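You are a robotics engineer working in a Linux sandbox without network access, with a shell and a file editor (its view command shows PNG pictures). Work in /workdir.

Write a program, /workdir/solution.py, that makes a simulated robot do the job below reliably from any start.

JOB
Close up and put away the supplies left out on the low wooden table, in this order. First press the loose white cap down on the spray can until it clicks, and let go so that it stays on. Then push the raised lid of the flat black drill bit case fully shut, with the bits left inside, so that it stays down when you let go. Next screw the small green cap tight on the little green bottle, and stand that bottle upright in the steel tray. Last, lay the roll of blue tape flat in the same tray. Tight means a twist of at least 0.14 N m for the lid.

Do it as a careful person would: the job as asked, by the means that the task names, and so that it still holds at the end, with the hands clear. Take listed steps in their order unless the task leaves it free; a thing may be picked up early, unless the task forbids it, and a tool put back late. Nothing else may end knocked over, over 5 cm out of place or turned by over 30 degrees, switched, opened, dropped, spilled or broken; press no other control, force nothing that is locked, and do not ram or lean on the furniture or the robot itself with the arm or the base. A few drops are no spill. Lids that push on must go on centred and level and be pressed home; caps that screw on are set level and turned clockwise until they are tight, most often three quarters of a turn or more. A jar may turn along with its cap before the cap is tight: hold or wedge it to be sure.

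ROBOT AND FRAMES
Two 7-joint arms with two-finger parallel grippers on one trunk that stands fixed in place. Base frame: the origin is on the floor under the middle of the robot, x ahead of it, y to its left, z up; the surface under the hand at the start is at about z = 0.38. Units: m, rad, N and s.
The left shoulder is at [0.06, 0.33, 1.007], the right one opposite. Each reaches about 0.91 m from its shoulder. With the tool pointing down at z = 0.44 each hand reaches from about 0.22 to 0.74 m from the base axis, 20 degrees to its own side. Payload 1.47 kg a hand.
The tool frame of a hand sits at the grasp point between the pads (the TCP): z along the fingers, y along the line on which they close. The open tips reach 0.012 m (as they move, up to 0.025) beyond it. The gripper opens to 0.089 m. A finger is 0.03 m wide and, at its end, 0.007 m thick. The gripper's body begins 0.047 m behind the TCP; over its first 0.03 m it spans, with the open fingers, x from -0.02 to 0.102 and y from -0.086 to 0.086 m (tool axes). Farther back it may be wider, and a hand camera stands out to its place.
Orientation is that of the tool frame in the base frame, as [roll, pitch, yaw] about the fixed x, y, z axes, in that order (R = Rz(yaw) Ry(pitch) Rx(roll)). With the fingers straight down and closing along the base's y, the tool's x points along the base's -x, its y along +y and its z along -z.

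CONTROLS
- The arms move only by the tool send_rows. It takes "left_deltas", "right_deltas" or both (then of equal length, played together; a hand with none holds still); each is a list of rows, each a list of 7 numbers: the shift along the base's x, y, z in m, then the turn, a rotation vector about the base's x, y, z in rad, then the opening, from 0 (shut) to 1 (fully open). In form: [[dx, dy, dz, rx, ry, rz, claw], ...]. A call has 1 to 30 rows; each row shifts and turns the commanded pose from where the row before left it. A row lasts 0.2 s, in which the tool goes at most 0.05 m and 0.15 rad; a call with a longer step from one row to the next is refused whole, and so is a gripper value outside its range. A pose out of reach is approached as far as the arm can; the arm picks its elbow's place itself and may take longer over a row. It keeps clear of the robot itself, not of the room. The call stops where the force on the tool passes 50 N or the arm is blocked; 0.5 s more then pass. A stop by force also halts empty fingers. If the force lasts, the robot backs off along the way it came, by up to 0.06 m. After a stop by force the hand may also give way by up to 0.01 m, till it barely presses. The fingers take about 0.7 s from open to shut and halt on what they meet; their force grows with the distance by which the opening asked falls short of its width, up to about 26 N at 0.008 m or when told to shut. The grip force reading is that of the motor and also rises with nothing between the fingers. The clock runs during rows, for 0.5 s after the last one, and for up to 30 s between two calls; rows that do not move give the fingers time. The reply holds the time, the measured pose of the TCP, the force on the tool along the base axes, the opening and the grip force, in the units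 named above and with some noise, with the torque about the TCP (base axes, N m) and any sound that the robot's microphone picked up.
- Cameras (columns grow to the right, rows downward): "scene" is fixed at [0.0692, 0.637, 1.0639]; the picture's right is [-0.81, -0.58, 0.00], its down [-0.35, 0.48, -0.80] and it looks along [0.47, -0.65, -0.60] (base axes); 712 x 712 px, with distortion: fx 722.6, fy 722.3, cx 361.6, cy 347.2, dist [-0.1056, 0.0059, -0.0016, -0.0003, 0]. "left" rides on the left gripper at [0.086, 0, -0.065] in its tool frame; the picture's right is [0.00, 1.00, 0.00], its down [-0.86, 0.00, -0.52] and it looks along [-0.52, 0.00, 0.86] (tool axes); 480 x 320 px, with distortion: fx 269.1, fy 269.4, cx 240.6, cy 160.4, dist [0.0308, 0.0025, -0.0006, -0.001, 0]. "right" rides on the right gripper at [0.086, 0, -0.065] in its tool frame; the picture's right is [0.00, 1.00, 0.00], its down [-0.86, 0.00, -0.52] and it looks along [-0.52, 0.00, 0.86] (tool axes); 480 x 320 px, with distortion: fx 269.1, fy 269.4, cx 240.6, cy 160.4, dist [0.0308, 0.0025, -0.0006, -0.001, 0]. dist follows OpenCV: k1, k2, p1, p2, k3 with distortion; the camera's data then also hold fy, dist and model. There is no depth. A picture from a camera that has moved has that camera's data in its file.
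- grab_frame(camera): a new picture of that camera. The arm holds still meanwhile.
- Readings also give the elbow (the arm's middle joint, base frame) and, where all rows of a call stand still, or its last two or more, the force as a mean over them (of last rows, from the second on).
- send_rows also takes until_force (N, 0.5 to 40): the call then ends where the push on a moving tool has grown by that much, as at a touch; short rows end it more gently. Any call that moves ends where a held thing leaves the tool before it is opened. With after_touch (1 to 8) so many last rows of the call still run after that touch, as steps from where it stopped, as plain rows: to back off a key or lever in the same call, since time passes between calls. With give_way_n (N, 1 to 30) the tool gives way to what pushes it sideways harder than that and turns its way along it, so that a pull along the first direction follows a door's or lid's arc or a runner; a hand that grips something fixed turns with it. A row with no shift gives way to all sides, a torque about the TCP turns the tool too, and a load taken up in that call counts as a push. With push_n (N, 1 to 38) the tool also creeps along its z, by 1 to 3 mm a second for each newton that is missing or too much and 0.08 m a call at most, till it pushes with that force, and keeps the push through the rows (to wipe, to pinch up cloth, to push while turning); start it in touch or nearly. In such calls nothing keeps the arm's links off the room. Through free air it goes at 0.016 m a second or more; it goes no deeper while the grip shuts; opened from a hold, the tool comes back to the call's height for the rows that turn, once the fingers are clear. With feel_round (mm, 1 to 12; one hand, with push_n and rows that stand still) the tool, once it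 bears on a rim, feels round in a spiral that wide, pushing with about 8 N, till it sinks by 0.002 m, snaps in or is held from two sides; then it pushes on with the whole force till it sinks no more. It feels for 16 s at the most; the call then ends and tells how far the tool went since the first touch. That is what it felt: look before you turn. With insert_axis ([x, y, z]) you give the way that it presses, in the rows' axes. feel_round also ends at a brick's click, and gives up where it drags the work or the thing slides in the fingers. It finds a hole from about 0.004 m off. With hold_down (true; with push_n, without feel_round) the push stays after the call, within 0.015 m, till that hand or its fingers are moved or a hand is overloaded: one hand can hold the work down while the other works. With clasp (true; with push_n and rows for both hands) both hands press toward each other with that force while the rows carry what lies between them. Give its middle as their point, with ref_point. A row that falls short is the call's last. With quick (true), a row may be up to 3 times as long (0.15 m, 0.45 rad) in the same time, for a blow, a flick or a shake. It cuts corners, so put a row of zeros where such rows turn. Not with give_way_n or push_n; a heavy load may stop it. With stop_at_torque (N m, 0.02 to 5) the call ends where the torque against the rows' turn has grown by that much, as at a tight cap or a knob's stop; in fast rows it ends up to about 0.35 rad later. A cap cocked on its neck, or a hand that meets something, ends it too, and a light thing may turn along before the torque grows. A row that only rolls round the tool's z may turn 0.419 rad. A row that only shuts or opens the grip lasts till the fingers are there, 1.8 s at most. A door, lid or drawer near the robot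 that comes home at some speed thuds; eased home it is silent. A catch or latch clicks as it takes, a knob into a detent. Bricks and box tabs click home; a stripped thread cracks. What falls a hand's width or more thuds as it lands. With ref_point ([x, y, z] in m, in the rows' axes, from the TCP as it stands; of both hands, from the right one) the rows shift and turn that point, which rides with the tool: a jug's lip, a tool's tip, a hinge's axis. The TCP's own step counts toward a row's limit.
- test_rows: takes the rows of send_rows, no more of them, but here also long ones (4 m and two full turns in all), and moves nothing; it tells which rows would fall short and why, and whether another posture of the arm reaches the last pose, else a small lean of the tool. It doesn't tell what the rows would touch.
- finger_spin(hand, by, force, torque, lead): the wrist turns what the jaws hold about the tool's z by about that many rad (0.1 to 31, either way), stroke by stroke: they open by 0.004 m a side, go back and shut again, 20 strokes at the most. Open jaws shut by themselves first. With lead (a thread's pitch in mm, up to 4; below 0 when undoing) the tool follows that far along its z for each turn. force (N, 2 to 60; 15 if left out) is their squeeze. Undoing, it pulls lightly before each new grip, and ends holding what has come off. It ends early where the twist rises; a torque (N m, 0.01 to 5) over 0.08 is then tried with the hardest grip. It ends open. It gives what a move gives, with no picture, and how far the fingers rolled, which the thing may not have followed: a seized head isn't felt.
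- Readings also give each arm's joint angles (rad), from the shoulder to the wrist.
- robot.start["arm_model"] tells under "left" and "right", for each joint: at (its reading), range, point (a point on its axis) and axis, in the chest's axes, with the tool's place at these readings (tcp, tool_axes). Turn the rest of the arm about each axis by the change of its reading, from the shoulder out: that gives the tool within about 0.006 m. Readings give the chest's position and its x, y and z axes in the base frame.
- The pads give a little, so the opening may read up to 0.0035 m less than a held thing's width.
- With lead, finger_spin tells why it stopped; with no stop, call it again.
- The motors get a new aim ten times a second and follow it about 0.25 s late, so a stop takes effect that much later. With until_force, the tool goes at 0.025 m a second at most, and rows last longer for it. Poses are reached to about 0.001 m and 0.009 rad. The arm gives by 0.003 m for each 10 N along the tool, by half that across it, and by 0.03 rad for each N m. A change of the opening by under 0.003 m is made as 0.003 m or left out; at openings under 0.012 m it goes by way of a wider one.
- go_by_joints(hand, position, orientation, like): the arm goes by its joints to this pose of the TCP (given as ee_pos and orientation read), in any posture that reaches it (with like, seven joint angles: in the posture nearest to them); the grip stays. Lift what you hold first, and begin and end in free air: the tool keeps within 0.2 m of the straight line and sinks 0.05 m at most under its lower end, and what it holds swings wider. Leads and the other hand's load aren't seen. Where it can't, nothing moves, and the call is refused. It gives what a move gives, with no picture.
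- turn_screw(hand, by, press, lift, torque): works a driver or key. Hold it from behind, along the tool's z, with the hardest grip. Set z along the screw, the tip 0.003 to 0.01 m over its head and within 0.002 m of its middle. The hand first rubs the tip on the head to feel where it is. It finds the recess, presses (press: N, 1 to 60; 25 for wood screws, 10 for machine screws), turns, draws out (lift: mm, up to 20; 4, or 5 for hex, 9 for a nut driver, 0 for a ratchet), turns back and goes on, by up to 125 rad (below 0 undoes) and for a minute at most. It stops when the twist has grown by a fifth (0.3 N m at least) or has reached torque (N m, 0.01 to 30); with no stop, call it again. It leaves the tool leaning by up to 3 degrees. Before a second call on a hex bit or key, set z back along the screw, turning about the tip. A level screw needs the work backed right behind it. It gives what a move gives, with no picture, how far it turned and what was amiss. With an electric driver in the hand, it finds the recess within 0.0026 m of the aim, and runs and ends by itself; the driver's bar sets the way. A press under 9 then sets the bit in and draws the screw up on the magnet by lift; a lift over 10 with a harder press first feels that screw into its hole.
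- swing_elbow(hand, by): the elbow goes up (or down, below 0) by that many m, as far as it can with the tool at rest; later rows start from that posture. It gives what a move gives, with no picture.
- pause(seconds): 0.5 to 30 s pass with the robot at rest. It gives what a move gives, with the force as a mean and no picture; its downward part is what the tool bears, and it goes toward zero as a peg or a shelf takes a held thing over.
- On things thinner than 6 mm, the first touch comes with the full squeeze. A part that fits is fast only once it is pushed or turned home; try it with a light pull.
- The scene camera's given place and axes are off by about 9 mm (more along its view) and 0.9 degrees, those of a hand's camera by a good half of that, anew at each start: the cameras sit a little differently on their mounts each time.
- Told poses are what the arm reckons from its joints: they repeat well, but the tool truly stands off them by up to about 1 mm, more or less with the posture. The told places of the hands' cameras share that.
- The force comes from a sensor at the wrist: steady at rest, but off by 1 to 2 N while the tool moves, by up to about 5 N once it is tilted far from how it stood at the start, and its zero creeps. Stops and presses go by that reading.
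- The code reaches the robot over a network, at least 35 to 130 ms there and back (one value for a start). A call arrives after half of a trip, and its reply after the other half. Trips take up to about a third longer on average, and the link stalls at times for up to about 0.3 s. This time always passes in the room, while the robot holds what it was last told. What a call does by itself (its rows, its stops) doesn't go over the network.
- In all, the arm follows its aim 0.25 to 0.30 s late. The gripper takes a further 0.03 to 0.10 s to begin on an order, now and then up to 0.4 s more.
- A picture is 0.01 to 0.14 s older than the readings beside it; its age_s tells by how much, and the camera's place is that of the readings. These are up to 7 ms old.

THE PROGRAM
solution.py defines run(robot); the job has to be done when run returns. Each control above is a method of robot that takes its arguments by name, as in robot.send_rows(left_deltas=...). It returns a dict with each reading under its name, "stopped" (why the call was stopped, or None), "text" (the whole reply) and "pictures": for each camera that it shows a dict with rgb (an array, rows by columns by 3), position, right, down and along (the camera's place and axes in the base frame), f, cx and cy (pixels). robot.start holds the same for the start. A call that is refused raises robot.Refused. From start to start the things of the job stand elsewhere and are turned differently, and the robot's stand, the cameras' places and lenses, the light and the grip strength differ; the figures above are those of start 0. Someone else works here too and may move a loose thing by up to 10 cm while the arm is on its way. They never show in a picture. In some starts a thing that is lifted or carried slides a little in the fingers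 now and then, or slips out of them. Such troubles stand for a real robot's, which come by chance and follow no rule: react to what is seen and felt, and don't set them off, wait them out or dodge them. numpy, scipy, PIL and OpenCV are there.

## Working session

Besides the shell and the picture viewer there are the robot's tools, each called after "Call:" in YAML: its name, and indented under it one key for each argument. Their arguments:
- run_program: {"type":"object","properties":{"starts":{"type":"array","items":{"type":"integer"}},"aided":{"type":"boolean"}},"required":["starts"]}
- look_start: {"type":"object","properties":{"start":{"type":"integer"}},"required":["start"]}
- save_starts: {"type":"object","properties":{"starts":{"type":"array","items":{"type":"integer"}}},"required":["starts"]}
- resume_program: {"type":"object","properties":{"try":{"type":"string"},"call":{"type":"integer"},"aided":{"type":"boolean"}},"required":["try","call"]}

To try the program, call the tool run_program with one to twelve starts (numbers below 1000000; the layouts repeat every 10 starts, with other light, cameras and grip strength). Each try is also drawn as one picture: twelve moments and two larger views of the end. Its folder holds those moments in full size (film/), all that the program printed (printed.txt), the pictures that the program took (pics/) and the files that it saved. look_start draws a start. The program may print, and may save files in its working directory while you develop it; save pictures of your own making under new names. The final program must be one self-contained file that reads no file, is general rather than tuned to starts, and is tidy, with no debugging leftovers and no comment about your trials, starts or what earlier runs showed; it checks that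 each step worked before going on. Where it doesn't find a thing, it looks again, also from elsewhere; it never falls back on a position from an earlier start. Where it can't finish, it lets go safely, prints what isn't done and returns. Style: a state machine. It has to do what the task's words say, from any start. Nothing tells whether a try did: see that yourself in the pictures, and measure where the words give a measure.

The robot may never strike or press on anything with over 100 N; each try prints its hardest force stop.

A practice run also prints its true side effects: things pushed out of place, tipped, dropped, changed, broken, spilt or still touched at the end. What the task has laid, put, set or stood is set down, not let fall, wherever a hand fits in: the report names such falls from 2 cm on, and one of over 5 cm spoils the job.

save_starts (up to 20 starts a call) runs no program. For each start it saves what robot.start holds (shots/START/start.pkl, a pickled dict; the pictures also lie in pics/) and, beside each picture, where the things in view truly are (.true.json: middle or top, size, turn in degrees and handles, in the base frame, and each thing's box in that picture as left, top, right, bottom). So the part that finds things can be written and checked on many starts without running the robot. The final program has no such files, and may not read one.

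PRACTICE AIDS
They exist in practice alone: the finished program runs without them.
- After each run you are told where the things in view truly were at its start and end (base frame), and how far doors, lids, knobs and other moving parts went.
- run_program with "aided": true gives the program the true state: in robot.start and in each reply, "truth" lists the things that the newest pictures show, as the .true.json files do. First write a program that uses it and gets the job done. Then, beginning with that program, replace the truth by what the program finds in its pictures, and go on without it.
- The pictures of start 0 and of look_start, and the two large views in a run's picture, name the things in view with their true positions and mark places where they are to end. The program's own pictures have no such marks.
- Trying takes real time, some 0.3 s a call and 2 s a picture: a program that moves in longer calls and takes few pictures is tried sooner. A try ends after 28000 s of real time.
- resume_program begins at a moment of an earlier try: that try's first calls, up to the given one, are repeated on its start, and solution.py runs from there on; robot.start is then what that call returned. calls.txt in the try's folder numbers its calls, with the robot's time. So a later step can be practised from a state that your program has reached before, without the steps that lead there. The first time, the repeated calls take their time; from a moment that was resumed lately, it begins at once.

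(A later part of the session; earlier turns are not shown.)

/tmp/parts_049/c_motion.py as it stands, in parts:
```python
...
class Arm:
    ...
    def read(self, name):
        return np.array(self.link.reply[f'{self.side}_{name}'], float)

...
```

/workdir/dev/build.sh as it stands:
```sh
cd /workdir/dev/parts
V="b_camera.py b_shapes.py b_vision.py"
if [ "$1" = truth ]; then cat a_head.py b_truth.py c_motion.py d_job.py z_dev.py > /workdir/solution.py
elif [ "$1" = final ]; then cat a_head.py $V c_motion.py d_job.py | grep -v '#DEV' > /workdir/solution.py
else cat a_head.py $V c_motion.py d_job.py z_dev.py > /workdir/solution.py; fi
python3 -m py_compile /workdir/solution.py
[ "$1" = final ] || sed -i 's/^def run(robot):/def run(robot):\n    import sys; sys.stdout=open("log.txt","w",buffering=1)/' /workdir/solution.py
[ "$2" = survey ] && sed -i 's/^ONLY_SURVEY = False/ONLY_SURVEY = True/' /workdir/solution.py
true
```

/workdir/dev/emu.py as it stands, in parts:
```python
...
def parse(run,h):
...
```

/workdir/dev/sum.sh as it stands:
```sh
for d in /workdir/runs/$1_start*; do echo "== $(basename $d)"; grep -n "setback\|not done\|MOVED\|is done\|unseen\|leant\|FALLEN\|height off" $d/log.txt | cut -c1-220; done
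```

Call:
run_program:
  starts: [300,310,311,312,323,314,315,316,317,328,319,320]

```text
start 300: the program ran to its end; ended at 465 s after 311 calls; force stops 0; side effects: none; picture: runs/052_start300/film.png
truly, at the start (base frame, m): spray can middle [0.383, -0.396, 0.469], turned 67.0 degrees; drill bit case lid middle [0.545, 0.01, 0.428], turned to 100.0 degrees (shut 0.0, open 120.0); empty oil bottle middle [0.7, 0.169, 0.444], turned -156.0 degrees; bolt dish top [0.311, 0.009, 0.384], turned -5.0 degrees; insulating tape middle [0.409, 0.137, 0.389], turned -175.0 degrees; lid middle [0.28, -0.17, 0.406], turned -90.0 degrees; lid middle [0.57, 0.25, 0.388], turned -90.0 degrees; drill bit case middle [0.51, 0.01, 0.39], turned -90.0 degrees; drill bit middle [0.524, 0.01, 0.387], turned -90.0 degrees; drill bit middle [0.51, 0.015, 0.387], turned -90.0 degrees; drill bit middle [0.496, 0.02, 0.387], turned -90.0 degrees; parts tray middle [0.311, 0.009, 0.392], turned -5.0 degrees; job sheet middle [0.556, 0.136, 0.381], its own corners [[0.511, 0.214, 0.38], [0.466, 0.119, 0.381], [0.6, 0.057, 0.38], [0.645, 0.152, 0.38]], 100% lying open; box bolt middle [0.324, 0.049, 0.39], turned -40.0 degrees; box bolt middle [0.274, 0.051, 0.39], turned 31.0 degrees
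truly, at the end (base frame, m): spray can middle [0.383, -0.395, 0.469], turned 68.0 degrees; drill bit case lid middle [0.511, 0.009, 0.403], turned to -0.0 degrees (shut 0.0, open 120.0); empty oil bottle middle [0.268, 0.002, 0.448], turned -170.0 degrees; bolt dish top [0.311, 0.009, 0.384], turned -5.0 degrees; insulating tape middle [0.345, 0.004, 0.393], turned -141.0 degrees; lid middle [0.383, -0.395, 0.553], turned -99.0 degrees; lid middle [0.268, 0.002, 0.508], turned -171.0 degrees
truly, parts that move: drill bit case lid turns from 0 (shut) to 120 (open) degrees: 100 at the start, -0 to 100 on the way, -0 at the end

start 310: the program ran to its end; ended at 442 s after 318 calls; force stops 0; side effects: none; picture: runs/052_start310/film.png
truly, at the start (base frame, m): spray can middle [0.383, -0.396, 0.469], turned 67.0 degrees; drill bit case lid middle [0.545, 0.01, 0.428], turned to 100.0 degrees (shut 0.0, open 120.0); empty oil bottle middle [0.7, 0.169, 0.444], turned -156.0 degrees; insulating tape middle [0.409, 0.137, 0.389], turned -175.0 degrees; lid middle [0.28, -0.17, 0.406], turned -90.0 degrees; lid middle [0.57, 0.25, 0.388], turned -90.0 degrees; job sheet middle [0.556, 0.136, 0.381], its own corners [[0.511, 0.214, 0.38], [0.466, 0.119, 0.381], [0.6, 0.057, 0.38], [0.645, 0.152, 0.38]], 100% lying open; drill bit middle [0.496, 0.02, 0.387], turned -90.0 degrees
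truly, at the end (base frame, m): spray can middle [0.382, -0.397, 0.469], turned 67.0 degrees; drill bit case lid middle [0.511, 0.008, 0.403], turned to -0.0 degrees (shut 0.0, open 120.0); empty oil bottle middle [0.266, 0.002, 0.448], turned -165.0 degrees; bolt dish top [0.311, 0.009, 0.384], turned -5.0 degrees; insulating tape middle [0.343, 0.007, 0.393], turned 48.0 degrees; lid middle [0.382, -0.397, 0.553], turned 65.0 degrees; lid middle [0.266, 0.002, 0.508], turned -166.0 degrees
truly, parts that move: drill bit case lid turns from 0 (shut) to 120 (open) degrees: 100 at the start, -0 to 100 on the way, -0 at the end

start 311: the program ran to its end; ended at 417 s after 311 calls; force stops 0; side effects: none; picture: runs/052_start311/film.png
truly, at the start (base frame, m): spray can middle [0.518, -0.203, 0.469], turned -45.0 degrees; drill bit case lid middle [0.545, 0.01, 0.428], turned to 100.0 degrees (shut 0.0, open 120.0); empty oil bottle middle [0.678, -0.028, 0.444], turned 129.0 degrees; bolt dish top [0.311, -0.003, 0.384], turned 83.0 degrees; insulating tape middle [0.43, 0.12, 0.389], turned -90.0 degrees; lid middle [0.28, -0.17, 0.406], turned -90.0 degrees; lid middle [0.57, 0.25, 0.388], turned -90.0 degrees; job sheet middle [0.556, 0.136, 0.381], its own corners [[0.511, 0.214, 0.38], [0.466, 0.119, 0.381], [0.6, 0.057, 0.38], [0.645, 0.152, 0.38]], 100% lying open; drill bit case middle [0.51, 0.01, 0.39], turned -90.0 degrees; drill bit middle [0.524, 0.01, 0.387], turned -90.0 degrees
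truly, at the end (base frame, m): spray can middle [0.518, -0.202, 0.469], turned -45.0 degrees; drill bit case lid middle [0.512, 0.008, 0.403], turned to -0.0 degrees (shut 0.0, open 120.0); empty oil bottle middle [0.316, -0.049, 0.448], turned 121.0 degrees; bolt dish top [0.311, -0.003, 0.384], turned 83.0 degrees; insulating tape middle [0.314, 0.031, 0.393], turned -19.0 degrees; lid middle [0.518, -0.202, 0.553], turned 9.0 degrees; lid middle [0.316, -0.049, 0.508], turned -142.0 degrees
truly, parts that move: drill bit case lid turns from 0 (shut) to 120 (open) degrees: 100 at the start, -0 to 100 on the way, -0 at the end

start 312: the program ran to its end; ended at 404 s after 311 calls; force stops 0; side effects: none; picture: runs/052_start312/film.png
truly, at the start (base frame, m): spray can middle [0.37, -0.26, 0.469], turned -153.0 degrees; drill bit case lid middle [0.595, 0.06, 0.428], turned to 100.0 degrees (shut 0.0, open 120.0); empty oil bottle middle [0.72, 0.187, 0.444], turned -28.0 degrees; bolt dish top [0.405, 0.012, 0.384], turned -177.0 degrees; insulating tape middle [0.432, 0.17, 0.389], turned 88.0 degrees; lid middle [0.33, -0.12, 0.406], turned -90.0 degrees; box bolt middle [0.447, -0.027, 0.39], turned 147.0 degrees; box bolt middle [0.397, -0.03, 0.39], turned 148.0 degrees; parts tray middle [0.405, 0.012, 0.392], turned -177.0 degrees; drill bit case middle [0.56, 0.06, 0.39], turned -90.0 degrees; drill bit middle [0.574, 0.06, 0.387], turned -90.0 degrees; drill bit middle [0.56, 0.065, 0.387], turned -90.0 degrees; drill bit middle [0.546, 0.07, 0.387], turned -90.0 degrees; lid middle [0.62, 0.3, 0.388], turned -90.0 degrees; job sheet middle [0.606, 0.185, 0.381], its own corners [[0.561, 0.264, 0.38], [0.516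, 0.169, 0.381], [0.651, 0.107, 0.38], [0.695, 0.202, 0.38]], 100% lying open
truly, at the end (base frame, m): spray can middle [0.369, -0.26, 0.469], turned -153.0 degrees; drill bit case lid middle [0.56, 0.058, 0.403], turned to -0.0 degrees (shut 0.0, open 120.0); empty oil bottle middle [0.448, 0.024, 0.448], turned -31.0 degrees; bolt dish top [0.405, 0.012, 0.384], turned -177.0 degrees; insulating tape middle [0.371, 0.009, 0.393], turned 19.0 degrees; lid middle [0.369, -0.26, 0.553], turned -90.0 degrees
truly, parts that move: drill bit case lid turns from 0 (shut) to 120 (open) degrees: 100 at the start, -0 to 100 on the way, -0 at the end

start 323: the program ran to its end; ended at 434 s after 311 calls; force stops 0; side effects: none; picture: runs/052_start323/film.png
truly, at the start (base frame, m): spray can middle [0.337, -0.251, 0.469], turned 43.0 degrees; drill bit case lid middle [0.545, 0.11, 0.428], turned to 100.0 degrees (shut 0.0, open 120.0); empty oil bottle middle [0.709, 0.258, 0.444], turned 143.0 degrees; bolt dish top [0.417, -0.084, 0.384], turned -74.0 degrees; insulating tape middle [0.43, 0.22, 0.389], turned -90.0 degrees; box bolt middle [0.459, -0.082, 0.39], turned -109.0 degrees; box bolt middle [0.445, -0.034, 0.39], turned -109.0 degrees; parts tray middle [0.417, -0.084, 0.392], turned -74.0 degrees; lid middle [0.57, 0.35, 0.388], turned -90.0 degrees; job sheet middle [0.556, 0.236, 0.381], its own corners [[0.511, 0.314, 0.38], [0.466, 0.219, 0.381], [0.6, 0.157, 0.38], [0.645, 0.252, 0.38]], 100% lying open; drill bit case middle [0.51, 0.11, 0.39], turned -90.0 degrees; drill bit middle [0.524, 0.11, 0.387], turned -90.0 degrees; lid middle [0.28, -0.07, 0.406], turned -90.0 degrees; drill bit middle [0.51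, 0.115, 0.387], turned -90.0 degrees; drill bit middle [0.496, 0.12, 0.387], turned -90.0 degrees
truly, at the end (base frame, m): spray can middle [0.336, -0.25, 0.469], turned 43.0 degrees; drill bit case lid middle [0.511, 0.109, 0.403], turned to -0.0 degrees (shut 0.0, open 120.0); empty oil bottle middle [0.395, -0.044, 0.448], turned 147.0 degrees; bolt dish top [0.417, -0.084, 0.384], turned -74.0 degrees; insulating tape middle [0.416, -0.112, 0.393], turned 29.0 degrees; lid middle [0.336, -0.25, 0.553], turned -88.0 degrees; lid middle [0.395, -0.044, 0.508], turned -124.0 degrees; parts tray middle [0.417, -0.084, 0.392], turned -74.0 degrees; box bolt middle [0.459, -0.082, 0.39], turned -109.0 degrees; box bolt middle [0.445, -0.034, 0.39], turned -109.0 degrees
truly, parts that move: drill bit case lid turns from 0 (shut) to 120 (open) degrees: 100 at the start, -0 to 100 on the way, -0 at the end

start 314: the program ran to its end; ended at 448 s after 316 calls; force stops 0; side effects: none; picture: runs/052_start314/film.png
truly, at the start (base frame, m): spray can middle [0.568, -0.135, 0.469], turned -37.0 degrees; drill bit case lid middle [0.545, 0.06, 0.428], turned to 100.0 degrees (shut 0.0, open 120.0); empty oil bottle middle [0.656, 0.106, 0.444], turned -82.0 degrees; bolt dish top [0.346, 0.022, 0.384], turned -79.0 degrees; insulating tape middle [0.43, 0.17, 0.389], turned -90.0 degrees; lid middle [0.57, 0.3, 0.388], turned -90.0 degrees; lid middle [0.28, -0.12, 0.406], turned -90.0 degrees; box bolt middle [0.388, 0.021, 0.39], turned -114.0 degrees; job sheet middle [0.556, 0.186, 0.381], its own corners [[0.511, 0.264, 0.38], [0.466, 0.169, 0.381], [0.6, 0.107, 0.38], [0.645, 0.202, 0.38]], 100% lying open; drill bit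 case middle [0.51, 0.06, 0.39], turned -90.0 degrees; parts tray middle [0.346, 0.022, 0.392], turned -79.0 degrees; drill bit middle [0.524, 0.06, 0.387], turned -90.0 degrees; drill bit middle [0.51, 0.065, 0.387], turned -90.0 degrees; box bolt middle [0.379, 0.07, 0.39], turned -114.0 degrees; drill bit middle [0.496, 0.07, 0.387], turned -90.0 degrees
truly, at the end (base frame, m): spray can middle [0.567, -0.134, 0.469], turned -37.0 degrees; drill bit case lid middle [0.511, 0.06, 0.403], turned to -0.0 degrees (shut 0.0, open 120.0); empty oil bottle middle [0.329, 0.062, 0.448], turned -83.0 degrees; bolt dish top [0.346, 0.022, 0.384], turned -79.0 degrees; insulating tape middle [0.353, -0.013, 0.393], turned 64.0 degrees; lid middle [0.567, -0.134, 0.553], turned 29.0 degrees; lid middle [0.329, 0.062, 0.508], turned -128.0 degrees
truly, parts that move: drill bit case lid turns from 0 (shut) to 120 (open) degrees: 100 at the start, -0 to 100 on the way, -0 at the end

start 315: the program ran to its end; ended at 442 s after 330 calls; force stops 0; side effects: none; picture: runs/052_start315/film.png
truly, at the start (base frame, m): spray can middle [0.597, -0.023, 0.469], turned -78.0 degrees; drill bit case lid middle [0.545, 0.06, 0.428], turned to 100.0 degrees (shut 0.0, open 120.0); empty oil bottle middle [0.656, 0.16, 0.444], turned 107.0 degrees; bolt dish top [0.356, 0.036, 0.384], turned 92.0 degrees; insulating tape middle [0.43, 0.17, 0.389], turned -90.0 degrees; lid middle [0.28, -0.12, 0.406], turned -90.0 degrees; lid middle [0.57, 0.3, 0.388], turned -90.0 degrees; box bolt middle [0.317, -0.006, 0.39], turned 57.0 degrees; job sheet middle [0.556, 0.185, 0.381], its own corners [[0.511, 0.264, 0.38], [0.466, 0.169, 0.381],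 [0.601, 0.107, 0.38], [0.645, 0.202, 0.38]], 100% lying open; parts tray middle [0.356, 0.036, 0.392], turned 92.0 degrees; drill bit case middle [0.51, 0.06, 0.39], turned -90.0 degrees; box bolt middle [0.314, 0.044, 0.39], turned 57.0 degrees; drill bit middle [0.524, 0.06, 0.387], turned -90.0 degrees; drill bit middle [0.51, 0.065, 0.387], turned -90.0 degrees; drill bit middle [0.496, 0.07, 0.387], turned -90.0 degrees
truly, at the end (base frame, m): spray can middle [0.598, -0.023, 0.469], turned -78.0 degrees; drill bit case lid middle [0.511, 0.058, 0.403], turned to -0.0 degrees (shut 0.0, open 120.0); empty oil bottle middle [0.367, -0.007, 0.448], turned -13.0 degrees; bolt dish top [0.356, 0.036, 0.384], turned 92.0 degrees; insulating tape middle [0.359, 0.067, 0.393], turned 48.0 degrees; lid middle [0.367, -0.007, 0.508], turned -84.0 degrees; lid middle [0.598, -0.023, 0.553], turned 24.0 degrees
truly, parts that move: drill bit case lid turns from 0 (shut) to 120 (open) degrees: 100 at the start, -0 to 100 on the way, -0 at the end

start 316: the program ran to its end; ended at 413 s after 304 calls; force stops 0; side effects: none; picture: runs/052_start316/film.png
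truly, at the start (base frame, m): spray can middle [0.498, -0.139, 0.469], turned 89.0 degrees; drill bit case lid middle [0.545, 0.01, 0.428], turned to 100.0 degrees (shut 0.0, open 120.0); empty oil bottle middle [0.685, 0.08, 0.444], turned 95.0 degrees; bolt dish top [0.29, -0.02, 0.384], turned -91.0 degrees; insulating tape middle [0.419, 0.006, 0.389], turned -74.0 degrees; lid middle [0.28, -0.17, 0.406], turned -90.0 degrees; job sheet middle [0.556, 0.135, 0.381], its own corners [[0.511, 0.214, 0.38], [0.466, 0.119, 0.381], [0.6, 0.057, 0.38], [0.645, 0.152, 0.38]], 100% lying open; drill bit middle [0.496, 0.02, 0.387], turned -90.0 degrees; drill bit middle [0.51, 0.015, 0.387], turned -90.0 degrees; lid middle [0.57, 0.25, 0.388], turned -90.0 degrees; drill bit case middle [0.51, 0.01, 0.39], turned -90.0 degrees; box bolt middle [0.332, 0.02, 0.39], turned -126.0 degrees; drill bit middle [0.524, 0.01, 0.387], turned -90.0 degrees; box bolt middle [0.331, -0.03, 0.39], turned -126.0 degrees; parts tray middle [0.29, -0.02, 0.392], turned -91.0 degrees
truly, at the end (base frame, m): spray can middle [0.499, -0.139, 0.469], turned 89.0 degrees; drill bit case lid middle [0.511, 0.008, 0.403], turned to -0.0 degrees (shut 0.0, open 120.0); empty oil bottle middle [0.281, 0.024, 0.448], turned 120.0 degrees; bolt dish top [0.29, -0.02, 0.384], turned -91.0 degrees; insulating tape middle [0.29, -0.053, 0.393], turned 167.0 degrees; lid middle [0.499, -0.139, 0.553], turned -82.0 degrees; lid middle [0.281, 0.024, 0.508], turned -138.0 degrees
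truly, parts that move: drill bit case lid turns from 0 (shut) to 120 (open) degrees: 100 at the start, -0 to 100 on the way, -0 at the end

start 317: the program ran to its end; ended at 450 s after 314 calls; force stops 0; side effects: none; picture: runs/052_start317/film.png
truly, at the start (base frame, m): spray can middle [0.46, -0.164, 0.469], turned -158.0 degrees; drill bit case lid middle [0.545, 0.11, 0.428], turned to 100.0 degrees (shut 0.0, open 120.0); empty oil bottle middle [0.726, 0.166, 0.444], turned -2.0 degrees; bolt dish top [0.374, 0.085, 0.384], turned 81.0 degrees; insulating tape middle [0.43, 0.22, 0.389], turned -90.0 degrees; lid middle [0.57, 0.35, 0.388], turned -90.0 degrees; lid middle [0.28, -0.07, 0.406], turned -90.0 degrees; job sheet middle [0.556, 0.236, 0.381], its own corners [[0.511, 0.314, 0.38], [0.466, 0.219, 0.381], [0.6, 0.157, 0.38], [0.645, 0.252, 0.38]], 100% lying open; drill bit case middle [0.51, 0.11, 0.39], turned -90.0 degrees; drill bit middle [0.524, 0.11, 0.387], turned -90.0 degrees; parts tray middle [0.374, 0.085, 0.392], turned 81.0 degrees; drill bit middle [0.51, 0.115, 0.387], turned -90.0 degrees; box bolt middle [0.327, 0.051, 0.39], turned 46.0 degrees; drill bit middle [0.496, 0.12, 0.387], turned -90.0 degrees; box bolt middle [0.335, 0.101, 0.39], turned 46.0 degrees
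truly, at the end (base frame, m): spray can middle [0.461, -0.164, 0.469], turned -158.0 degrees; drill bit case lid middle [0.513, 0.108, 0.403], turned to -0.0 degrees (shut 0.0, open 120.0); empty oil bottle middle [0.377, 0.041, 0.448], turned -31.0 degrees; bolt dish top [0.374, 0.085, 0.384], turned 81.0 degrees; insulating tape middle [0.381, 0.121, 0.393], turned 38.0 degrees; lid middle [0.461, -0.164, 0.553], turned -22.0 degrees; seat lock hook middle [0.35, 0.74, 0.724], slid to -0.0 (shut 0.0, open 0.012); lid middle [0.377, 0.041, 0.508], turned -144.0 degrees
truly, parts that move: drill bit case lid turns from 0 (shut) to 120 (open) degrees: 100 at the start, -0 to 100 on the way, -0 at the end; seat lock hook slides from 0 (shut) to 12 (open) mm: -0 at the start, -0 to -0 on the way, -0 at the end

start 328: the program ran to its end; ended at 407 s after 306 calls; force stops 0; side effects: none; picture: runs/052_start328/film.png
truly, at the start (base frame, m): spray can middle [0.598, -0.285, 0.469], turned -28.0 degrees; drill bit case lid middle [0.545, -0.19, 0.428], turned to 100.0 degrees (shut 0.0, open 120.0); empty oil bottle middle [0.726, -0.116, 0.444], turned 1.0 degrees; bolt dish top [0.361, -0.234, 0.384], turned 147.0 degrees; insulating tape middle [0.395, -0.079, 0.389], turned -21.0 degrees; box bolt middle [0.372, -0.291, 0.39], turned 112.0 degrees; lid middle [0.28, -0.37, 0.406], turned -90.0 degrees; box bolt middle [0.331, -0.263, 0.39], turned 112.0 degrees; parts tray middle [0.361, -0.234, 0.392], turned 147.0 degrees; drill bit case middle [0.51, -0.19, 0.39], turned -90.0 degrees; drill bit middle [0.524, -0.19, 0.387], turned -90.0 degrees; lid middle [0.57, 0.05, 0.388], turned -90.0 degrees; drill bit middle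 [0.51, -0.185, 0.387], turned -90.0 degrees; drill bit middle [0.496, -0.18, 0.387], turned -90.0 degrees; job sheet middle [0.556, -0.064, 0.381], its own corners [[0.511, 0.014, 0.38], [0.466, -0.081, 0.381], [0.6, -0.143, 0.38], [0.645, -0.048, 0.38]], 100% lying open
truly, at the end (base frame, m): spray can middle [0.598, -0.285, 0.469], turned -28.0 degrees; drill bit case lid middle [0.51, -0.19, 0.403], turned to -0.0 degrees (shut 0.0, open 120.0); empty oil bottle middle [0.404, -0.25, 0.448], turned 36.0 degrees; bolt dish top [0.361, -0.234, 0.384], turned 147.0 degrees; insulating tape middle [0.339, -0.214, 0.393], turned -107.0 degrees; seat lock hook middle [0.35, 0.44, 0.724], slid to -0.0 (shut 0.0, open 0.012); lid middle [0.404, -0.25, 0.508], turned -125.0 degrees; lid middle [0.598, -0.285, 0.553], turned 39.0 degrees; box bolt middle [0.372, -0.291, 0.39], turned 112.0 degrees; box bolt middle [0.331, -0.263, 0.39], turned 112.0 degrees; parts tray middle [0.361, -0.234, 0.392], turned 147.0 degrees
truly, parts that move: drill bit case lid turns from 0 (shut) to 120 (open) degrees: 100 at the start, -0 to 100 on the way, -0 at the end; seat lock hook slides from 0 (shut) to 12 (open) mm: -0 at the start, -0 to -0 on the way, -0 at the end

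start 319: the program ran to its end; ended at 409 s after 309 calls; force stops 0; side effects: none; picture: runs/052_start319/film.png
truly, at the start (base frame, m): spray can middle [0.502, -0.241, 0.469], turned 53.0 degrees; drill bit case lid middle [0.545, 0.01, 0.428], turned to 100.0 degrees (shut 0.0, open 120.0); empty oil bottle middle [0.665, 0.084, 0.444], turned -69.0 degrees; bolt dish top [0.299, -0.017, 0.384], turned -21.0 degrees; insulating tape middle [0.43, 0.12, 0.389], turned -90.0 degrees; parts tray middle [0.299, -0.017, 0.392], turned -21.0 degrees; box bolt middle [0.322, 0.018, 0.39], turned -56.0 degrees; drill bit case middle [0.51, 0.01, 0.39], turned -90.0 degrees; drill bit middle [0.524, 0.01, 0.387], turned -90.0 degrees; drill bit middle [0.51, 0.015, 0.387], turned -90.0 degrees; drill bit middle [0.496, 0.02, 0.387], turned -90.0 degrees; lid middle [0.57, 0.25, 0.388], turned -90.0 degrees; job sheet middle [0.556, 0.135, 0.381], its own corners [[0.511, 0.214, 0.38], [0.466, 0.119, 0.381], [0.6, 0.057, 0.38], [0.645, 0.152, 0.38]], 100% lying open
truly, at the end (base frame, m): spray can middle [0.502, -0.241, 0.469], turned 54.0 degrees; drill bit case lid middle [0.512, 0.008, 0.403], turned to -0.0 degrees (shut 0.0, open 120.0); empty oil bottle middle [0.255, -0.011, 0.448], turned 68.0 degrees; bolt dish top [0.299, -0.017, 0.384], turned -21.0 degrees; insulating tape middle [0.332, -0.029, 0.393], turned -99.0 degrees; lid middle [0.502, -0.241, 0.553], turned 23.0 degrees; seat lock hook middle [0.35, 0.64, 0.724], slid to -0.0 (shut 0.0, open 0.012); lid middle [0.255, -0.011, 0.508], turned -15.0 degrees; fuel cap middle [0.35, 0.788, 0.714], turned -90.0 degrees
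truly, parts that move: drill bit case lid turns from 0 (shut) to 120 (open) degrees: 100 at the start, -0 to 100 on the way, -0 at the end; seat lock hook slides from 0 (shut) to 12 (open) mm: -0 at the start, -0 to -0 on the way, -0 at the end

start 320: the program ran to its end; ended at 447 s after 317 calls; force stops 0; side effects: none; picture: runs/052_start320/film.png
truly, at the start (base frame, m): spray can middle [0.383, -0.396, 0.469], turned 67.0 degrees; drill bit case lid middle [0.545, 0.01, 0.428], turned to 100.0 degrees (shut 0.0, open 120.0); empty oil bottle middle [0.7, 0.169, 0.444], turned -156.0 degrees; bolt dish top [0.311, 0.009, 0.384], turned -5.0 degrees; insulating tape middle [0.409, 0.137, 0.389], turned -175.0 degrees; lid middle [0.57, 0.25, 0.388], turned -90.0 degrees; lid middle [0.28, -0.17, 0.406], turned -90.0 degrees; job sheet middle [0.556, 0.135, 0.381], its own corners [[0.511, 0.214, 0.38], [0.466, 0.119, 0.381], [0.6, 0.057, 0.38], [0.645, 0.152, 0.38]], 100% lying open; drill bit middle [0.496, 0.02, 0.387], turned -90.0 degrees; drill bit middle [0.51, 0.015, 0.387], turned -90.0 degrees; drill bit middle [0.524, 0.01, 0.387], turned -90.0 degrees; drill bit case middle [0.51, 0.01, 0.39], turned -90.0 degrees
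truly, at the end (base frame, m): spray can middle [0.382, -0.396, 0.469], turned 67.0 degrees; drill bit case lid middle [0.51, 0.009, 0.403], turned to -0.0 degrees (shut 0.0, open 120.0); empty oil bottle middle [0.267, 0.003, 0.448], turned -165.0 degrees; bolt dish top [0.311, 0.009, 0.384], turned -5.0 degrees; insulating tape middle [0.346, 0.006, 0.393], turned -123.0 degrees; lid middle [0.382, -0.396, 0.553], turned -99.0 degrees; lid middle [0.267, 0.003, 0.508], turned -168.0 degrees
truly, parts that move: drill bit case lid turns from 0 (shut) to 120 (open) degrees: 100 at the start, -0 to 100 on the way, -0 at the end
```

```bash
cd /workdir; sh dev/sum.sh 052; for d in runs/052_start*; do echo -n "$(basename $d) tries=$(grep -c '    try' $d/log.txt) "; grep "screwed" $d/log.txt | tail -1; done; grep -A12 "^fit white" runs/052_start300/log.txt | cut -c1-160; grep "HELD" runs/052_start300/log.txt
```

```text
== 052_start300
92:    HELD white cap unseen 
410:the job is done
== 052_start310
421:the job is done
== 052_start311
407:the job is done
== 052_start312
405:the job is done
== 052_start314
82:    HELD white cap unseen 
87:    HELD white cap unseen 
414:the job is done
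== 052_start315
427:the job is done
== 052_start316
396:the job is done
== 052_start317
412:the job is done
== 052_start319
406:the job is done
== 052_start320
414:the job is done
== 052_start323
409:the job is done
== 052_start328
399:the job is done
052_start300 tries=28     screwed 4.58 twist 0.22 holder -0.19
052_start310 tries=28     screwed 4.58 twist 0.24 holder -0.11
052_start311 tries=23     screwed 4.54 twist 0.22 holder -0.18
052_start312 tries=23     screwed 4.62 twist 0.23 holder -0.24
052_start314 tries=23     screwed 4.58 twist 0.24 holder -0.25
052_start315 tries=24     screwed 4.58 twist 0.23 holder -0.21
052_start316 tries=23     screwed 4.59 twist 0.23 holder -0.19
052_start317 tries=28     screwed 4.60 twist 0.25 holder -0.21
052_start319 tries=23     screwed 4.53 twist 0.22 holder -0.06
052_start320 tries=27     screwed 4.57 twist 0.23 holder -0.25
052_start323 tries=26     screwed 4.59 twist 0.24 holder -0.29
052_start328 tries=23     screwed 4.58 twist 0.25 holder -0.34
fit white cap
    try right cost 0.55 [ 0.381  -0.3977  0.567  -1.05    0.15  ]
    try right cost 0.61 [ 0.3811 -0.398   0.567  -0.6     0.15  ]
    try right cost 0.71 [ 0.3813 -0.3983  0.567  -0.15    0.15  ]
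    try right cost 0.87 [ 0.381  -0.3974  0.567  -1.5     0.15  ]
    try right cost 1.47 [ 0.3816 -0.3984  0.567   0.3     0.15  ]
    try right cost 1.66 [ 0.3817 -0.3969  0.567  -2.7     0.15  ]
    r 116.7 [0.2783, -0.1704, 0.6233] yaw -2.55 tilt 0.15 F [0.1, -0.1, 0.1] Tz -0.01 o 0.0576 q [0.5, 0.6, 0.0, 2.7, -0.5, 0.0, 0.4]
    r 119.4 [0.3823, -0.3945, 0.6269] yaw -2.70 tilt 0.15 F [0.1, 0.2, -0.5] Tz 0.01 o 0.0576 q [-0.2, 0.6, -0.0, 2.5, -0.6, 0.2, -0.1]
    look 15
    HELD white cap 0.40 [-0.  -0.1  1.3] lean -0.00 
    SEE spray can reach 0.012 [ 0.3815 -0.3966  0.38  ]   [0.55 1.   0.71] 
    r 120.7 [0.3816, -0.3939, 0.6056] yaw -2.70 tilt 0.15 F [0.2, 0.0, 0.4] Tz -0.02 o 0.0612 q [-0.2, 0.7, -0.0, 2.5, -0.6, 0.1, -0.1]
    HELD white cap 0.42 [-0.6  0.6  0. ] lean -0.00 
    HELD white cap 0.38 [-0.   0.  -0.9] lean -0.00 
    HELD white cap 0.40 [-0.  -0.1  1.3] lean -0.00 
    HELD white cap unseen 
    HELD bottle 0.65 [-0.1 -0.1  0. ] lean 0.00 
    HELD bottle 0.70 [-1.2  0.2  2.4] lean -0.01 
    HELD bottle 0.65 [ 0.6  0.5 -1.4] lean 0.00 
    HELD green cap 0.70 [0.5 0.8 0. ] lean 0.00 
    HELD green cap 0.69 [-0.1  0.1 -0.7] lean 0.00 
    HELD green cap 0.57 [-0.   0.1  2.2] lean -0.00 
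    HELD green cap 0.53 [-0.   0.1 -0.5] lean -0.00 
    HELD green cap 0.38 [-0.   0.2  0.5] lean -0.00 
    HELD bottle 0.52 [-0.4 -1.5  0. ] lean 0.00 
    HELD bottle 0.59 [-0.8  0.3  1.5] lean 0.00 
    HELD bottle 0.61 [ 0.2 -0.2  0.1] lean -0.00 
    HELD bottle 0.60 [0.  0.3 0.8] lean -0.00 
    HELD tape 0.77 [0.3 0.4 0. ] lean -0.00 
    HELD tape 0.72 [-0.4 -0.2 -0.1] lean -0.00 
    HELD tape 0.72 [-0.3  0.1  1.5] lean -0.00 
    HELD tape 0.71 [-0.3  0.  -0.5] lean -0.00 
```

```bash
cd /workdir/dev; sh build.sh final; cp ../solution.py final_053.py; wc -l ../solution.py; grep -nE "DEV|truth|pickle|open\(|start [0-9]|trial|debug|TODO" ../solution.py; python3 -m pyflakes ../solution.py 2>&1 | head; sed -n '/^# -* \(camera\|pictures\)/,/^# -* sight/p' ../solution.py | head -360; grep -n "^# ---" ../solution.py
```

```text
1910 ../solution.py
1049:    def trial_rows(self, path):
1275:        return gaps.min() > min(0.02, gaps[0] - 0.005) and self.link.fits({arm.side: arm.trial_rows(path)})
python3.13: No module named pyflakes
# ---------------------------------------------------------------- cameras

EDGE, FINE, COARSE = 0.03, 0.7, 2.0
TINTS = np.float32([[1 / 3, 1 / 3, 1 / 3], [-0.5, 1, -0.5], [-1, 0, 1]])


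class View:
    """A hand camera's picture. `mount` says how far that camera truly sits from its told place.

    `tints` holds brightness, greenness and blueness, `edges` the doubled direction of each edge,
    `clear` the pixels that the fingers leave free, and `burnt` those where glare leaves nothing to see.
    """

    def __init__(self, picture, mount, fingers, load=None):
        self.lens = np.array([[picture['f'], 0, picture['cx']], [0, picture['fy'], picture['cy']], [0, 0, 1]])
        self.told = np.array(picture['position']), np.array([picture[k] for k in ('right', 'down', 'along')]).T
        self.mount, self.sway, self.load = mount, np.zeros(6), load
        rgb, inside = (cv2.undistort(image.astype(np.float32), self.lens, np.array(picture['dist']))
                       for image in (picture['rgb'], np.ones(picture['rgb'].shape[:2])))
        self.tints = np.log(cv2.GaussianBlur(rgb, (0, 0), 0.7) + 12) @ TINTS.T
        self.clear = cv2.erode(np.float32(inside > 0.99), np.ones((5, 5)), borderValue=0)
        self.burnt = cv2.erode(np.float32(rgb.min(-1) > 232), np.ones((5, 5)))
        for corners in fingers:
            self.hide(self.clear, corners, 0.0)
        gx, gy = (cv2.Sobel(self.tints, -1, *order, scale=1 / 8) for order in ((1, 0), (0, 1)))
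        strength = (gx * gx + gy * gy).sum(2)[..., None] + EDGE ** 2
        edges = np.stack([gx * gx - gy * gy, 2 * gx * gy], -1).sum(2) / strength
        self.edges = {blur: cv2.GaussianBlur(edges, (0, 0), blur) for blur in (FINE, COARSE)}

    @property
    def eye(self):
        return self.told[0] + self.told[1] @ (self.mount + self.sway)[:3]

    @property
    def axes(self):
        return self.told[1] @ Rotation.from_rotvec((self.mount + self.sway)[3:]).as_matrix()

    def project(self, points):
        scaled = (points - self.eye.astype(points.dtype)) @ (self.axes @ self.lens.T).astype(points.dtype)
        return np.float32(scaled[..., :2] / np.maximum(scaled[..., 2:], 0.01))

    def hide(self, mask, corners, value):
        """Marks what a convex body with these corners covers."""
        corners = corners[(corners - self.eye) @ self.axes[:, 2] > 0.01]
        if len(corners):
            hull = cv2.convexHull(np.int32(self.project(corners)))
            cv2.fillConvexPoly(mask, hull, value)
            cv2.polylines(mask, [hull], True, value, 4)

    def shift_on_table(self, points):
        """How the points seen on the table move (x, y) with each of the six errors of the camera's place."""
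        rays = points - self.eye
        shifts, turns = np.broadcast_to(self.axes.T, (len(rays), 3, 3)), np.cross(self.axes.T, rays[:, None])
        moves = np.concatenate([shifts, turns], 1)
        return np.swapaxes(moves - moves[..., 2:] * (rays / rays[:, 2:])[:, None], 1, 2)[:, :2]


def sample(image, pixels):
    """The picture's values at pixels (an array of any shape); zero outside it."""
    flat = pixels.reshape(-1, 2)
    rows = np.pad(flat, ((0, 1024 - len(flat) % 1024), (0, 0))).reshape(-1, 1024, 2)
    values = cv2.remap(image, rows, None, cv2.INTER_LINEAR)
    return values.reshape(-1, *image.shape[2:])[:len(flat)].reshape(pixels.shape[:-1] + image.shape[2:])


def table_map(step):
    """Points on the plane of the table top, all over the arms' reach."""
    x, y = np.meshgrid(np.arange(0.1, 0.9, step), np.arange(-0.7, 0.7, step))
    return np.stack([x, y, np.full_like(x, TABLE)], -1).astype(np.float32)


def wall_line(views):
    """The heading and the distance of the wall: it looks bluer than the table that stands against it."""
    offsets, best = np.arange(0.35, 0.95, 0.003), (0.0, None)
    lines = grid(offsets, np.linspace(-0.6, 0.6, 61), [TABLE]).reshape(len(offsets), -1, 3)
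    for yaw in np.arange(-1.4, 1.4, 0.01):
        points, fit = np.float32(lines @ turned(yaw).T), 0.0
        for view in views:
            pixels = view.project(points)
            blue, clear = sample(view.tints, pixels)[..., 2], sample(view.clear, pixels)
            step = 2 * (blue[5:-3] - blue[3:-5]) + blue[8:] - blue[:-8]
            fit = fit + np.sum(np.tanh(step / 0.4) * clear[8:] * clear[:-8], 1)
        best = max(best, (fit.max(), (yaw, offsets[fit.argmax() + 4] + WALL_GAP)), key=lambda item: item[0])
    return best[1] if best[0] > 8 * len(views) else None


def grain_matches(views, wall, reach):
    """Patches of the table top that two views both show: (views, place, shift, how sharply it is told)."""
    step, half = 0.00125, 14
    points, maps = table_map(step), []
    for view in views:
        pixels = view.project(points)
        grey = sample(view.tints, pixels)[..., 0]
        detail = cv2.GaussianBlur(grey, (0, 0), 1.0) - cv2.GaussianBlur(grey, (0, 0), 3.5)
        detail /= np.sqrt(cv2.GaussianBlur(detail ** 2, (0, 0), 4.0) + 0.01 ** 2)
        usable = (sample(view.clear, pixels) > 0.9) & (apart(points, view.eye) < 1.3 * (view.eye[2] - TABLE))
        usable &= np.abs(points @ heading(wall[0]) - wall[1] + TABLE_DEPTH / 2) < TABLE_DEPTH / 2 + 0.01
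        maps.append((detail, cv2.erode(np.uint8(usable), np.ones((2 * half + 7,) * 2), borderValue=0)))
    matches, wide = [], half + reach
    for (a, (first, in_first)), (b, (second, in_second)) in itertools.combinations(enumerate(maps), 2):
        for i, j in wide + 20 * np.argwhere((in_first & in_second)[wide:-wide:20, wide:-wide:20]):
            fit = cv2.matchTemplate(second[i - wide:i + wide, j - wide:j + wide],
                                    first[i - half:i + half, j - half:j + half], cv2.TM_CCOEFF_NORMED)
            row, column = np.unravel_index(fit[1:-1, 1:-1].argmax(), (2 * reach - 1,) * 2)
            top = fit[row:row + 3, column:column + 3]
            cross = (top[0, 2] + top[2, 0] - top[0, 0] - top[2, 2]) / 4
            bend = [[-np.diff(top[1], 2)[0], cross], [cross, -np.diff(top[:, 1], 2)[0]]]
            if top[1, 1] > 0.6 and top.argmax() == 4 and np.linalg.det(bend) > 1e-8:
                fine = np.linalg.solve(bend, [top[1, 2] - top[1, 0], top[2, 1] - top[0, 1]]) / 2
                shift = step * (np.array([column, row]) + 1 - reach + np.clip(fine, -1, 1))
                sharpness = np.linalg.cholesky(bend).T / (step * np.sqrt(1.05 - top[1, 1]))
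                matches.append((a, b, points[i, j], shift, sharpness))
    return [np.array(column) for column in zip(*matches)]


def calibrate(views, wall):
    """Corrects the cameras' mounts so that the grain of the table top falls together in all views."""
    count = len(views)
    shared = np.kron([[a.mount is b.mount for b in views] for a in views], np.diag([0.003 ** 2] * 3 + [0.006 ** 2] * 3))
    spread = shared + np.kron(np.eye(count), np.diag([0.0004 ** 2] * 3 + [0.0006 ** 2] * 3))
    for reach, scales in ((16, (12, 8, 5, 3, 2, 1, 1)), (5, (2, 1, 0.5, 0.5)), (3, (0.5, 0.5))):
        matches = grain_matches(views, wall, reach)
        if not matches:
            return
        first, second, places, shifts, sharpness = matches
        slopes = np.zeros((len(places), 2, count, 6))
        for k, view in enumerate(views):
            slopes[:, :, k] = (1.0 * (first == k) - (second == k))[:, None, None] * view.shift_on_table(places)
        slopes = sharpness @ slopes.reshape(len(places), 2, -1)
        errors = np.concatenate([view.mount + view.sway for view in views])
        wanted = (sharpness @ shifts[..., None])[..., 0] + slopes @ errors
        for scale in scales:
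            weights = 1 / (1 + np.sum((wanted - slopes @ errors) ** 2, 1) / scale ** 2) ** 2
            weighed = (slopes * weights[:, None, None]).reshape(-1, 6 * count).T / scale ** 2
            square = weighed @ slopes.reshape(-1, 6 * count) + np.linalg.inv(spread)
            errors = np.linalg.solve(square, weighed @ wanted.ravel())
        mounts = shared @ np.linalg.solve(spread, errors)
        for view, mount, error in zip(views, mounts.reshape(-1, 6), errors.reshape(-1, 6)):
            view.mount[:], view.sway = mount, error - mount


def finger_corners(position, axes, width):
    """The corners of two boxes round each finger, in the base frame."""
    tip, pad = tip_length(width), width / 2
    boxes = [grid([-0.017, 0.017], [pad - 0.002, pad + 0.011], [tip + 0.002, tip - 0.06]),
             grid([-0.02, 0.02], [pad - 0.002, pad + 0.03], [tip - 0.032, tip - 0.07])]
    return [position + (box * [1, side, 1]) @ axes.T for box in boxes for side in (-1, 1)]


# ---------------------------------------------------------------- shapes

# A paint says how a surface differs from wood in brightness, greenness and blueness.
PLAIN, DARK, LIGHT, GREEN, BLUE = np.float32([[0, 0, 0], [-1, 0, 0], [0.5, 0, 0], [0, 1, 0], [0, 0, 1]])
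RING = heading(np.arange(32) * np.pi / 16)
CEILING = 2.0


def lathe(paint, *rings):
    return np.concatenate([radius * RING + height * UP for radius, height in rings]), paint


def slab(paint, x, y, corner, *heights):
    rim = corner * RING + np.sign(RING + 0.01 * np.roll(RING, -8, 0)) * [x - corner, y - corner, 0]
    return np.concatenate([rim + height * UP for height in heights]), paint


def white_cap_shape(cap, foot=0.0):
    """The rounded edge of its top tells how high a lifted cap is, but is too soft to tell how far off it stands."""
    top = (0.0293, foot + 0.051)
    edge = [lathe(PLAIN, top)] if cap.at[2] > TABLE + 0.01 else []
    return [lathe(PLAIN, (0.0328, foot), (0.0317, foot + 0.048), top), *edge]


def green_cap_shape(_, foot=0.0):
    return [lathe(GREEN, (0.0136, foot), (0.0136, foot + 0.0155)), lathe(GREEN, (0.0136, foot + 0.0155))]


def tape_shape(_):
    return [lathe(BLUE, (0.031, 0.0), (0.031, 0.019)), lathe(BLUE, (0.031, 0.019)), lathe(BLUE, (0.0183, 0.019))]


def can_shape(can):
    body = [lathe(PLAIN, (0.032, 0.0), (0.032, 0.133)), lathe(BLUE, (0.032, 0.133), (0.032, 0.147))]
    dome = [lathe(PLAIN, (0.032, 0.147), (0.0125, 0.166)), lathe(PLAIN, (0.013, 0.167)),
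            lathe(PLAIN, (0.008, 0.167), (0.008, 0.177))]
    return body + (white_cap_shape(can, 0.147) if can.closed else dome)


def bottle_shape(bottle):
    body = [lathe(GREEN, (0.021, 0.0), (0.021, 0.0285)), lathe(DARK / 2, (0.021, 0.0285), (0.021, 0.0755)),
            lathe(GREEN, (0.021, 0.0755), (0.021, 0.086), (0.012, 0.11)), lathe(GREEN, (0.0135, 0.1115))]
    neck = [lathe(GREEN, (0.0105, 0.1115), (0.0105, 0.128)), lathe(GREEN + DARK, (0.0095, 0.128))]
    return body + (green_cap_shape(bottle, 0.1155) if bottle.closed else neck)


def case_shape(case):
    hinge, swing = np.multiply(CASE_SIZE, [1, 0, 1]), Rotation.from_euler('y', case.lid)
    tab = grid([-0.0355, -0.027], [-0.0145, 0.0145], [0.021, 0.024])
    lid, _ = slab(DARK, 0.027, 0.059, 0.002, 0.02, 0.025)
    box = slab(DARK, 0.0275, 0.059, 0.002, 0.0, 0.0195)
    return [box] + [(hinge + swing.apply(part - hinge), DARK) for part in (tab, lid)]


def tray_shape(_):
    return [slab(LIGHT, 0.0805, 0.0555, 0.0215, 0.0235), slab(DARK / 2, 0.0775, 0.0525, 0.0185, 0.0235)]


SHAPES = {CAN: can_shape, BOTTLE: bottle_shape, CASE: case_shape, TRAY: tray_shape, TAPE: tape_shape,
          GREEN_CAP: green_cap_shape, WHITE_CAP: white_cap_shape}


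def parts_of(thing):
    """The thing as convex parts (corners, paint) in the base frame, from the bottom up."""
    turn = Rotation.align_vectors(thing.axis, UP)[0].as_matrix() @ turned(thing.yaw) * [1, thing.squeeze, 1]
    return [(thing.at + corners @ turn.T, paint) for corners, paint in SHAPES[thing.name](thing)]


def outline(view, parts, count):
    """About so many points on the edges that these parts show in a view: places, normals, steps in paint, spacing."""
    hulls = []
    for corners, _ in parts:
        pixels = view.project(corners)
        order = cv2.convexHull(pixels, returnPoints=False)[:, 0]
        order = np.append(order, order[0])
        sides = np.diff(pixels[order], axis=0)
        way = np.append(0.0, np.cumsum(np.linalg.norm(sides, axis=1)))
        hulls.append((corners[order], pixels[order[:-1]], unit(sides[:, ::-1] * [1, -1]), way))
    spacing, rows = 0.6 * sum(way[-1] for *_, way in hulls) / count + 1e-3, []
    for k, (corners, _, normals, way) in enumerate(hulls):
        at = np.arange(spacing / 2, way[-1], spacing)
        rows.append(np.column_stack([*(np.interp(at, way, column) for column in corners.T),
                                     normals[np.searchsorted(way, at) - 1], np.full(len(at), k)]))
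    rows = np.concatenate(rows)
    points, normals, own = rows[:, :3], rows[:, 3:5], rows[:, 5].astype(int)
    pixels, beyond = view.project(points), np.zeros((len(rows), 3))
    shown = np.ones(len(rows), bool)
    for k, (_, corners, sides, _) in enumerate(hulls):
        on, past = ((p @ sides.T - np.sum(corners * sides, 1)).max(1) for p in (pixels, pixels + 2 * normals))
        shown &= (own >= k) | (on > 0.5)
        beyond[(own != k) & (past < 0)] = parts[k][1]
    steps = np.array([paint for _, paint in parts])[own] - beyond
    return np.float32(points[shown]), np.float32(normals[shown]), np.float32(steps[shown]), spacing


class Matcher:
    """Fits the shape of one thing to the edges in some views, leaving out what other things hide."""

    def __init__(self, views, others, held=False):
        self.views, self.depths = views, []
        parts = sorted((corners for other in others for corners, _ in parts_of(other)), key=lambda c: c[:, 2].max())
        for view in views:
            depth = np.full_like(view.clear, CEILING)
            for corners in parts:
                view.hide(depth, corners, CEILING - corners[:, 2].max() - 0.01)
            for corners, _ in parts_of(view.load) if view.load and not held else ():
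                view.hide(depth, corners, 0.0)
            self.depths.append(depth * view.clear * (1 - view.burnt))

    def fits(self, thing, shifts, blur, count):
        """For each view: how much of the shifted thing's outline is borne out, how much could be, and its spacing."""
        parts, shifts = parts_of(thing), np.float32(shifts)[:, None]
        for view, depth in zip(self.views, self.depths):
            points, normals, steps, spacing = outline(view, parts, count)
            pixels = view.project(points + shifts)
            shown = sample(depth, pixels) + points[:, 2] > CEILING
            if shown.any():
                x, y = normals.T
                edges = sample(view.edges[blur], pixels)
                fits = edges[..., 0] * (x * x - y * y) + edges[..., 1] * 2 * x * y
                painted, weights = steps.any(1), np.linalg.norm(steps, axis=1)
                outward = (1 + blur) * normals[painted]
                inner, outer = (sample(view.tints, pixels[:, painted] + side * outward) for side in (-1, 1))
                agrees = np.einsum('spc,pc->sp', inner - outer, unit(steps[painted]))
                fits[:, painted] += weights[painted] * np.tanh(agrees / 0.4)
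                yield np.sum(fits * shown, 1), shown @ (1 + weights), spacing

    def scores(self, thing, shifts, blur, count):
        """How well the thing fits (at most 1) when shifted by each of these."""
        fit, most = np.zeros(len(shifts)), 0.2 * count * np.sqrt(len(self.views))
        for borne_out, shown, _ in self.fits(thing, shifts, blur, count):
            fit, most = fit + borne_out, most + shown
        return fit / most

    def guesses(self, variants, places, step, count):
        """The best few of these variants of a thing, each at its own one of these places."""
        rows, tiles = [np.zeros((0, 5))], np.floor(places[:, :2] / (24 * step)) @ [1, 1000]
        for variant, tile in itertools.product(range(len(variants)), np.unique(tiles)):
            near = places[tiles == tile]
            scores = self.scores(replace(variants[variant], at=near.mean(0)), near - near.mean(0), COARSE, 40)
            rows.append(np.column_stack([scores, near, np.full(len(near), variant)]))
        rows, found = np.concatenate(rows), []
        while len(rows) and len(found) < count:
            best = rows[rows[:, 0].argmax()]
            found.append(replace(variants[int(best[4])], at=best[1:4]))
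            rows = rows[(apart(rows[:, 1:], best[1:]) > 1.5 * step) | (np.abs(rows[:, 4] - best[4]) > 1)]
        return found

    def refined(self, thing, freedom, blurs=(3.0, 2.0, 1.5, 1.0, 0.8, 0.8)):
        """Draws the thing onto the nearest edges. Each row of `freedom` is a likely shift and turn of it."""
        done, offsets = np.zeros(len(freedom)), np.arange(-9, 9.1, 0.5, dtype=np.float32)
        for blur in blurs:
            parts, square, pull = parts_of(thing), np.eye(len(freedom)), -done
            for view, depth in zip(self.views, self.depths):
                points, normals, steps, _ = outline(view, parts, 160)
                pixels = view.project(points)
                line = pixels[:, None] + offsets[:, None] * normals[:, None]
                tints = sample(view.tints, line)
                fall = tints[:, :-2] - tints[:, 2:]
                size = np.linalg.norm(fall, axis=-1)
                peaks = (size >= np.roll(size, 1, 1)) & (size > np.roll(size, -1, 1))
                peaks &= sample(depth, line[:, 1:-1]) + points[:, 2:] > CEILING
                agrees = np.einsum('ptc,pc->pt', unit(fall), steps)
                strong = peaks * size ** 2 / (size ** 2 + 4 * EDGE ** 2)
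                likely = strong * np.exp(agrees - offsets[1:-1] ** 2 / (2 * blur ** 2))
                likely /= likely.sum(1, keepdims=True) + 0.1
                moves = 0.01 * (freedom[:, None, :3] + np.cross(freedom[:, None, 3:], points - thing.at))
                slopes = np.sum((view.project(points + moves) - view.project(np.float64(points))) * normals, -1) / 0.01
                square = square + 0.2 * (slopes * likely.sum(1)) @ slopes.T
                pull = pull + 0.2 * slopes @ (likely @ offsets[1:-1])
            change = 1.3 * np.linalg.solve(square, pull)
            done, (shift, turn) = done + change, np.split(change @ freedom, 2)
            axis = Rotation.from_rotvec(turn).apply(thing.axis)
            thing = replace(thing, at=thing.at + shift, yaw=thing.yaw + turn[2], axis=axis)
        return thing

    def score(self, thing):
        return self.scores(thing, np.zeros((1, 3)), FINE, 160)[0]

    def evidence(self, thing):
        """The length of edge that speaks for the thing, less what speaks against it."""
        fits = self.fits(thing, np.zeros((1, 3)), FINE, 240)
        return sum(spacing * (fit[0] - 0.35 * most[0]) for fit, most, spacing in fits)


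# ---------------------------------------------------------------- sight
111:# ---------------------------------------------------------------- cameras
260:# ---------------------------------------------------------------- shapes
445:# ---------------------------------------------------------------- sight
636:# ---------------------------------------------------------------- room and reach
845:# ---------------------------------------------------------------- arms
1102:# ---------------------------------------------------------------- the job
```

```bash
cd /workdir/dev; sed -i 's/trial_rows/test_rows/g' parts/*.py; grep -n "test_rows" parts/*.py | cut -c1-150; sed -i 's/def test_rows(self, path)/def long_rows(self, path)/; s/arm.test_rows(path)/arm.long_rows(path)/' parts/c_motion.py parts/d_job.py; grep -n "long_rows" parts/*.py | cut -c1-150; sh mk1.sh 2 2>&1 | grep case=; sh build.sh final; cp ../solution.py final_053.py; python3 -c "import ast;ast.parse(open('/workdir/solution.py').read())"; awk 'length>120' ../solution.py | wc -l
```

```text
parts/c_motion.py:242:            text = self.robot.test_rows(**deltas)['text']
parts/c_motion.py:420:    def test_rows(self, path):
parts/d_job.py:176:        return gaps.min() > min(0.02, gaps[0] - 0.005) and self.link.fits({arm.side: arm.test_rows(path)})
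parts/c_motion.py:420:    def long_rows(self, path):
parts/d_job.py:176:        return gaps.min() > min(0.02, gaps[0] - 0.005) and self.link.fits({arm.side: arm.long_rows(path)})
2 case=[56, 6] DONE t=300 scoot=127@124 arms=42 high={'wcap': 38, 'empt': 56, 'gcap': 125, 'insu': 23} tries=23 calls=180 cpu=14  
0
```

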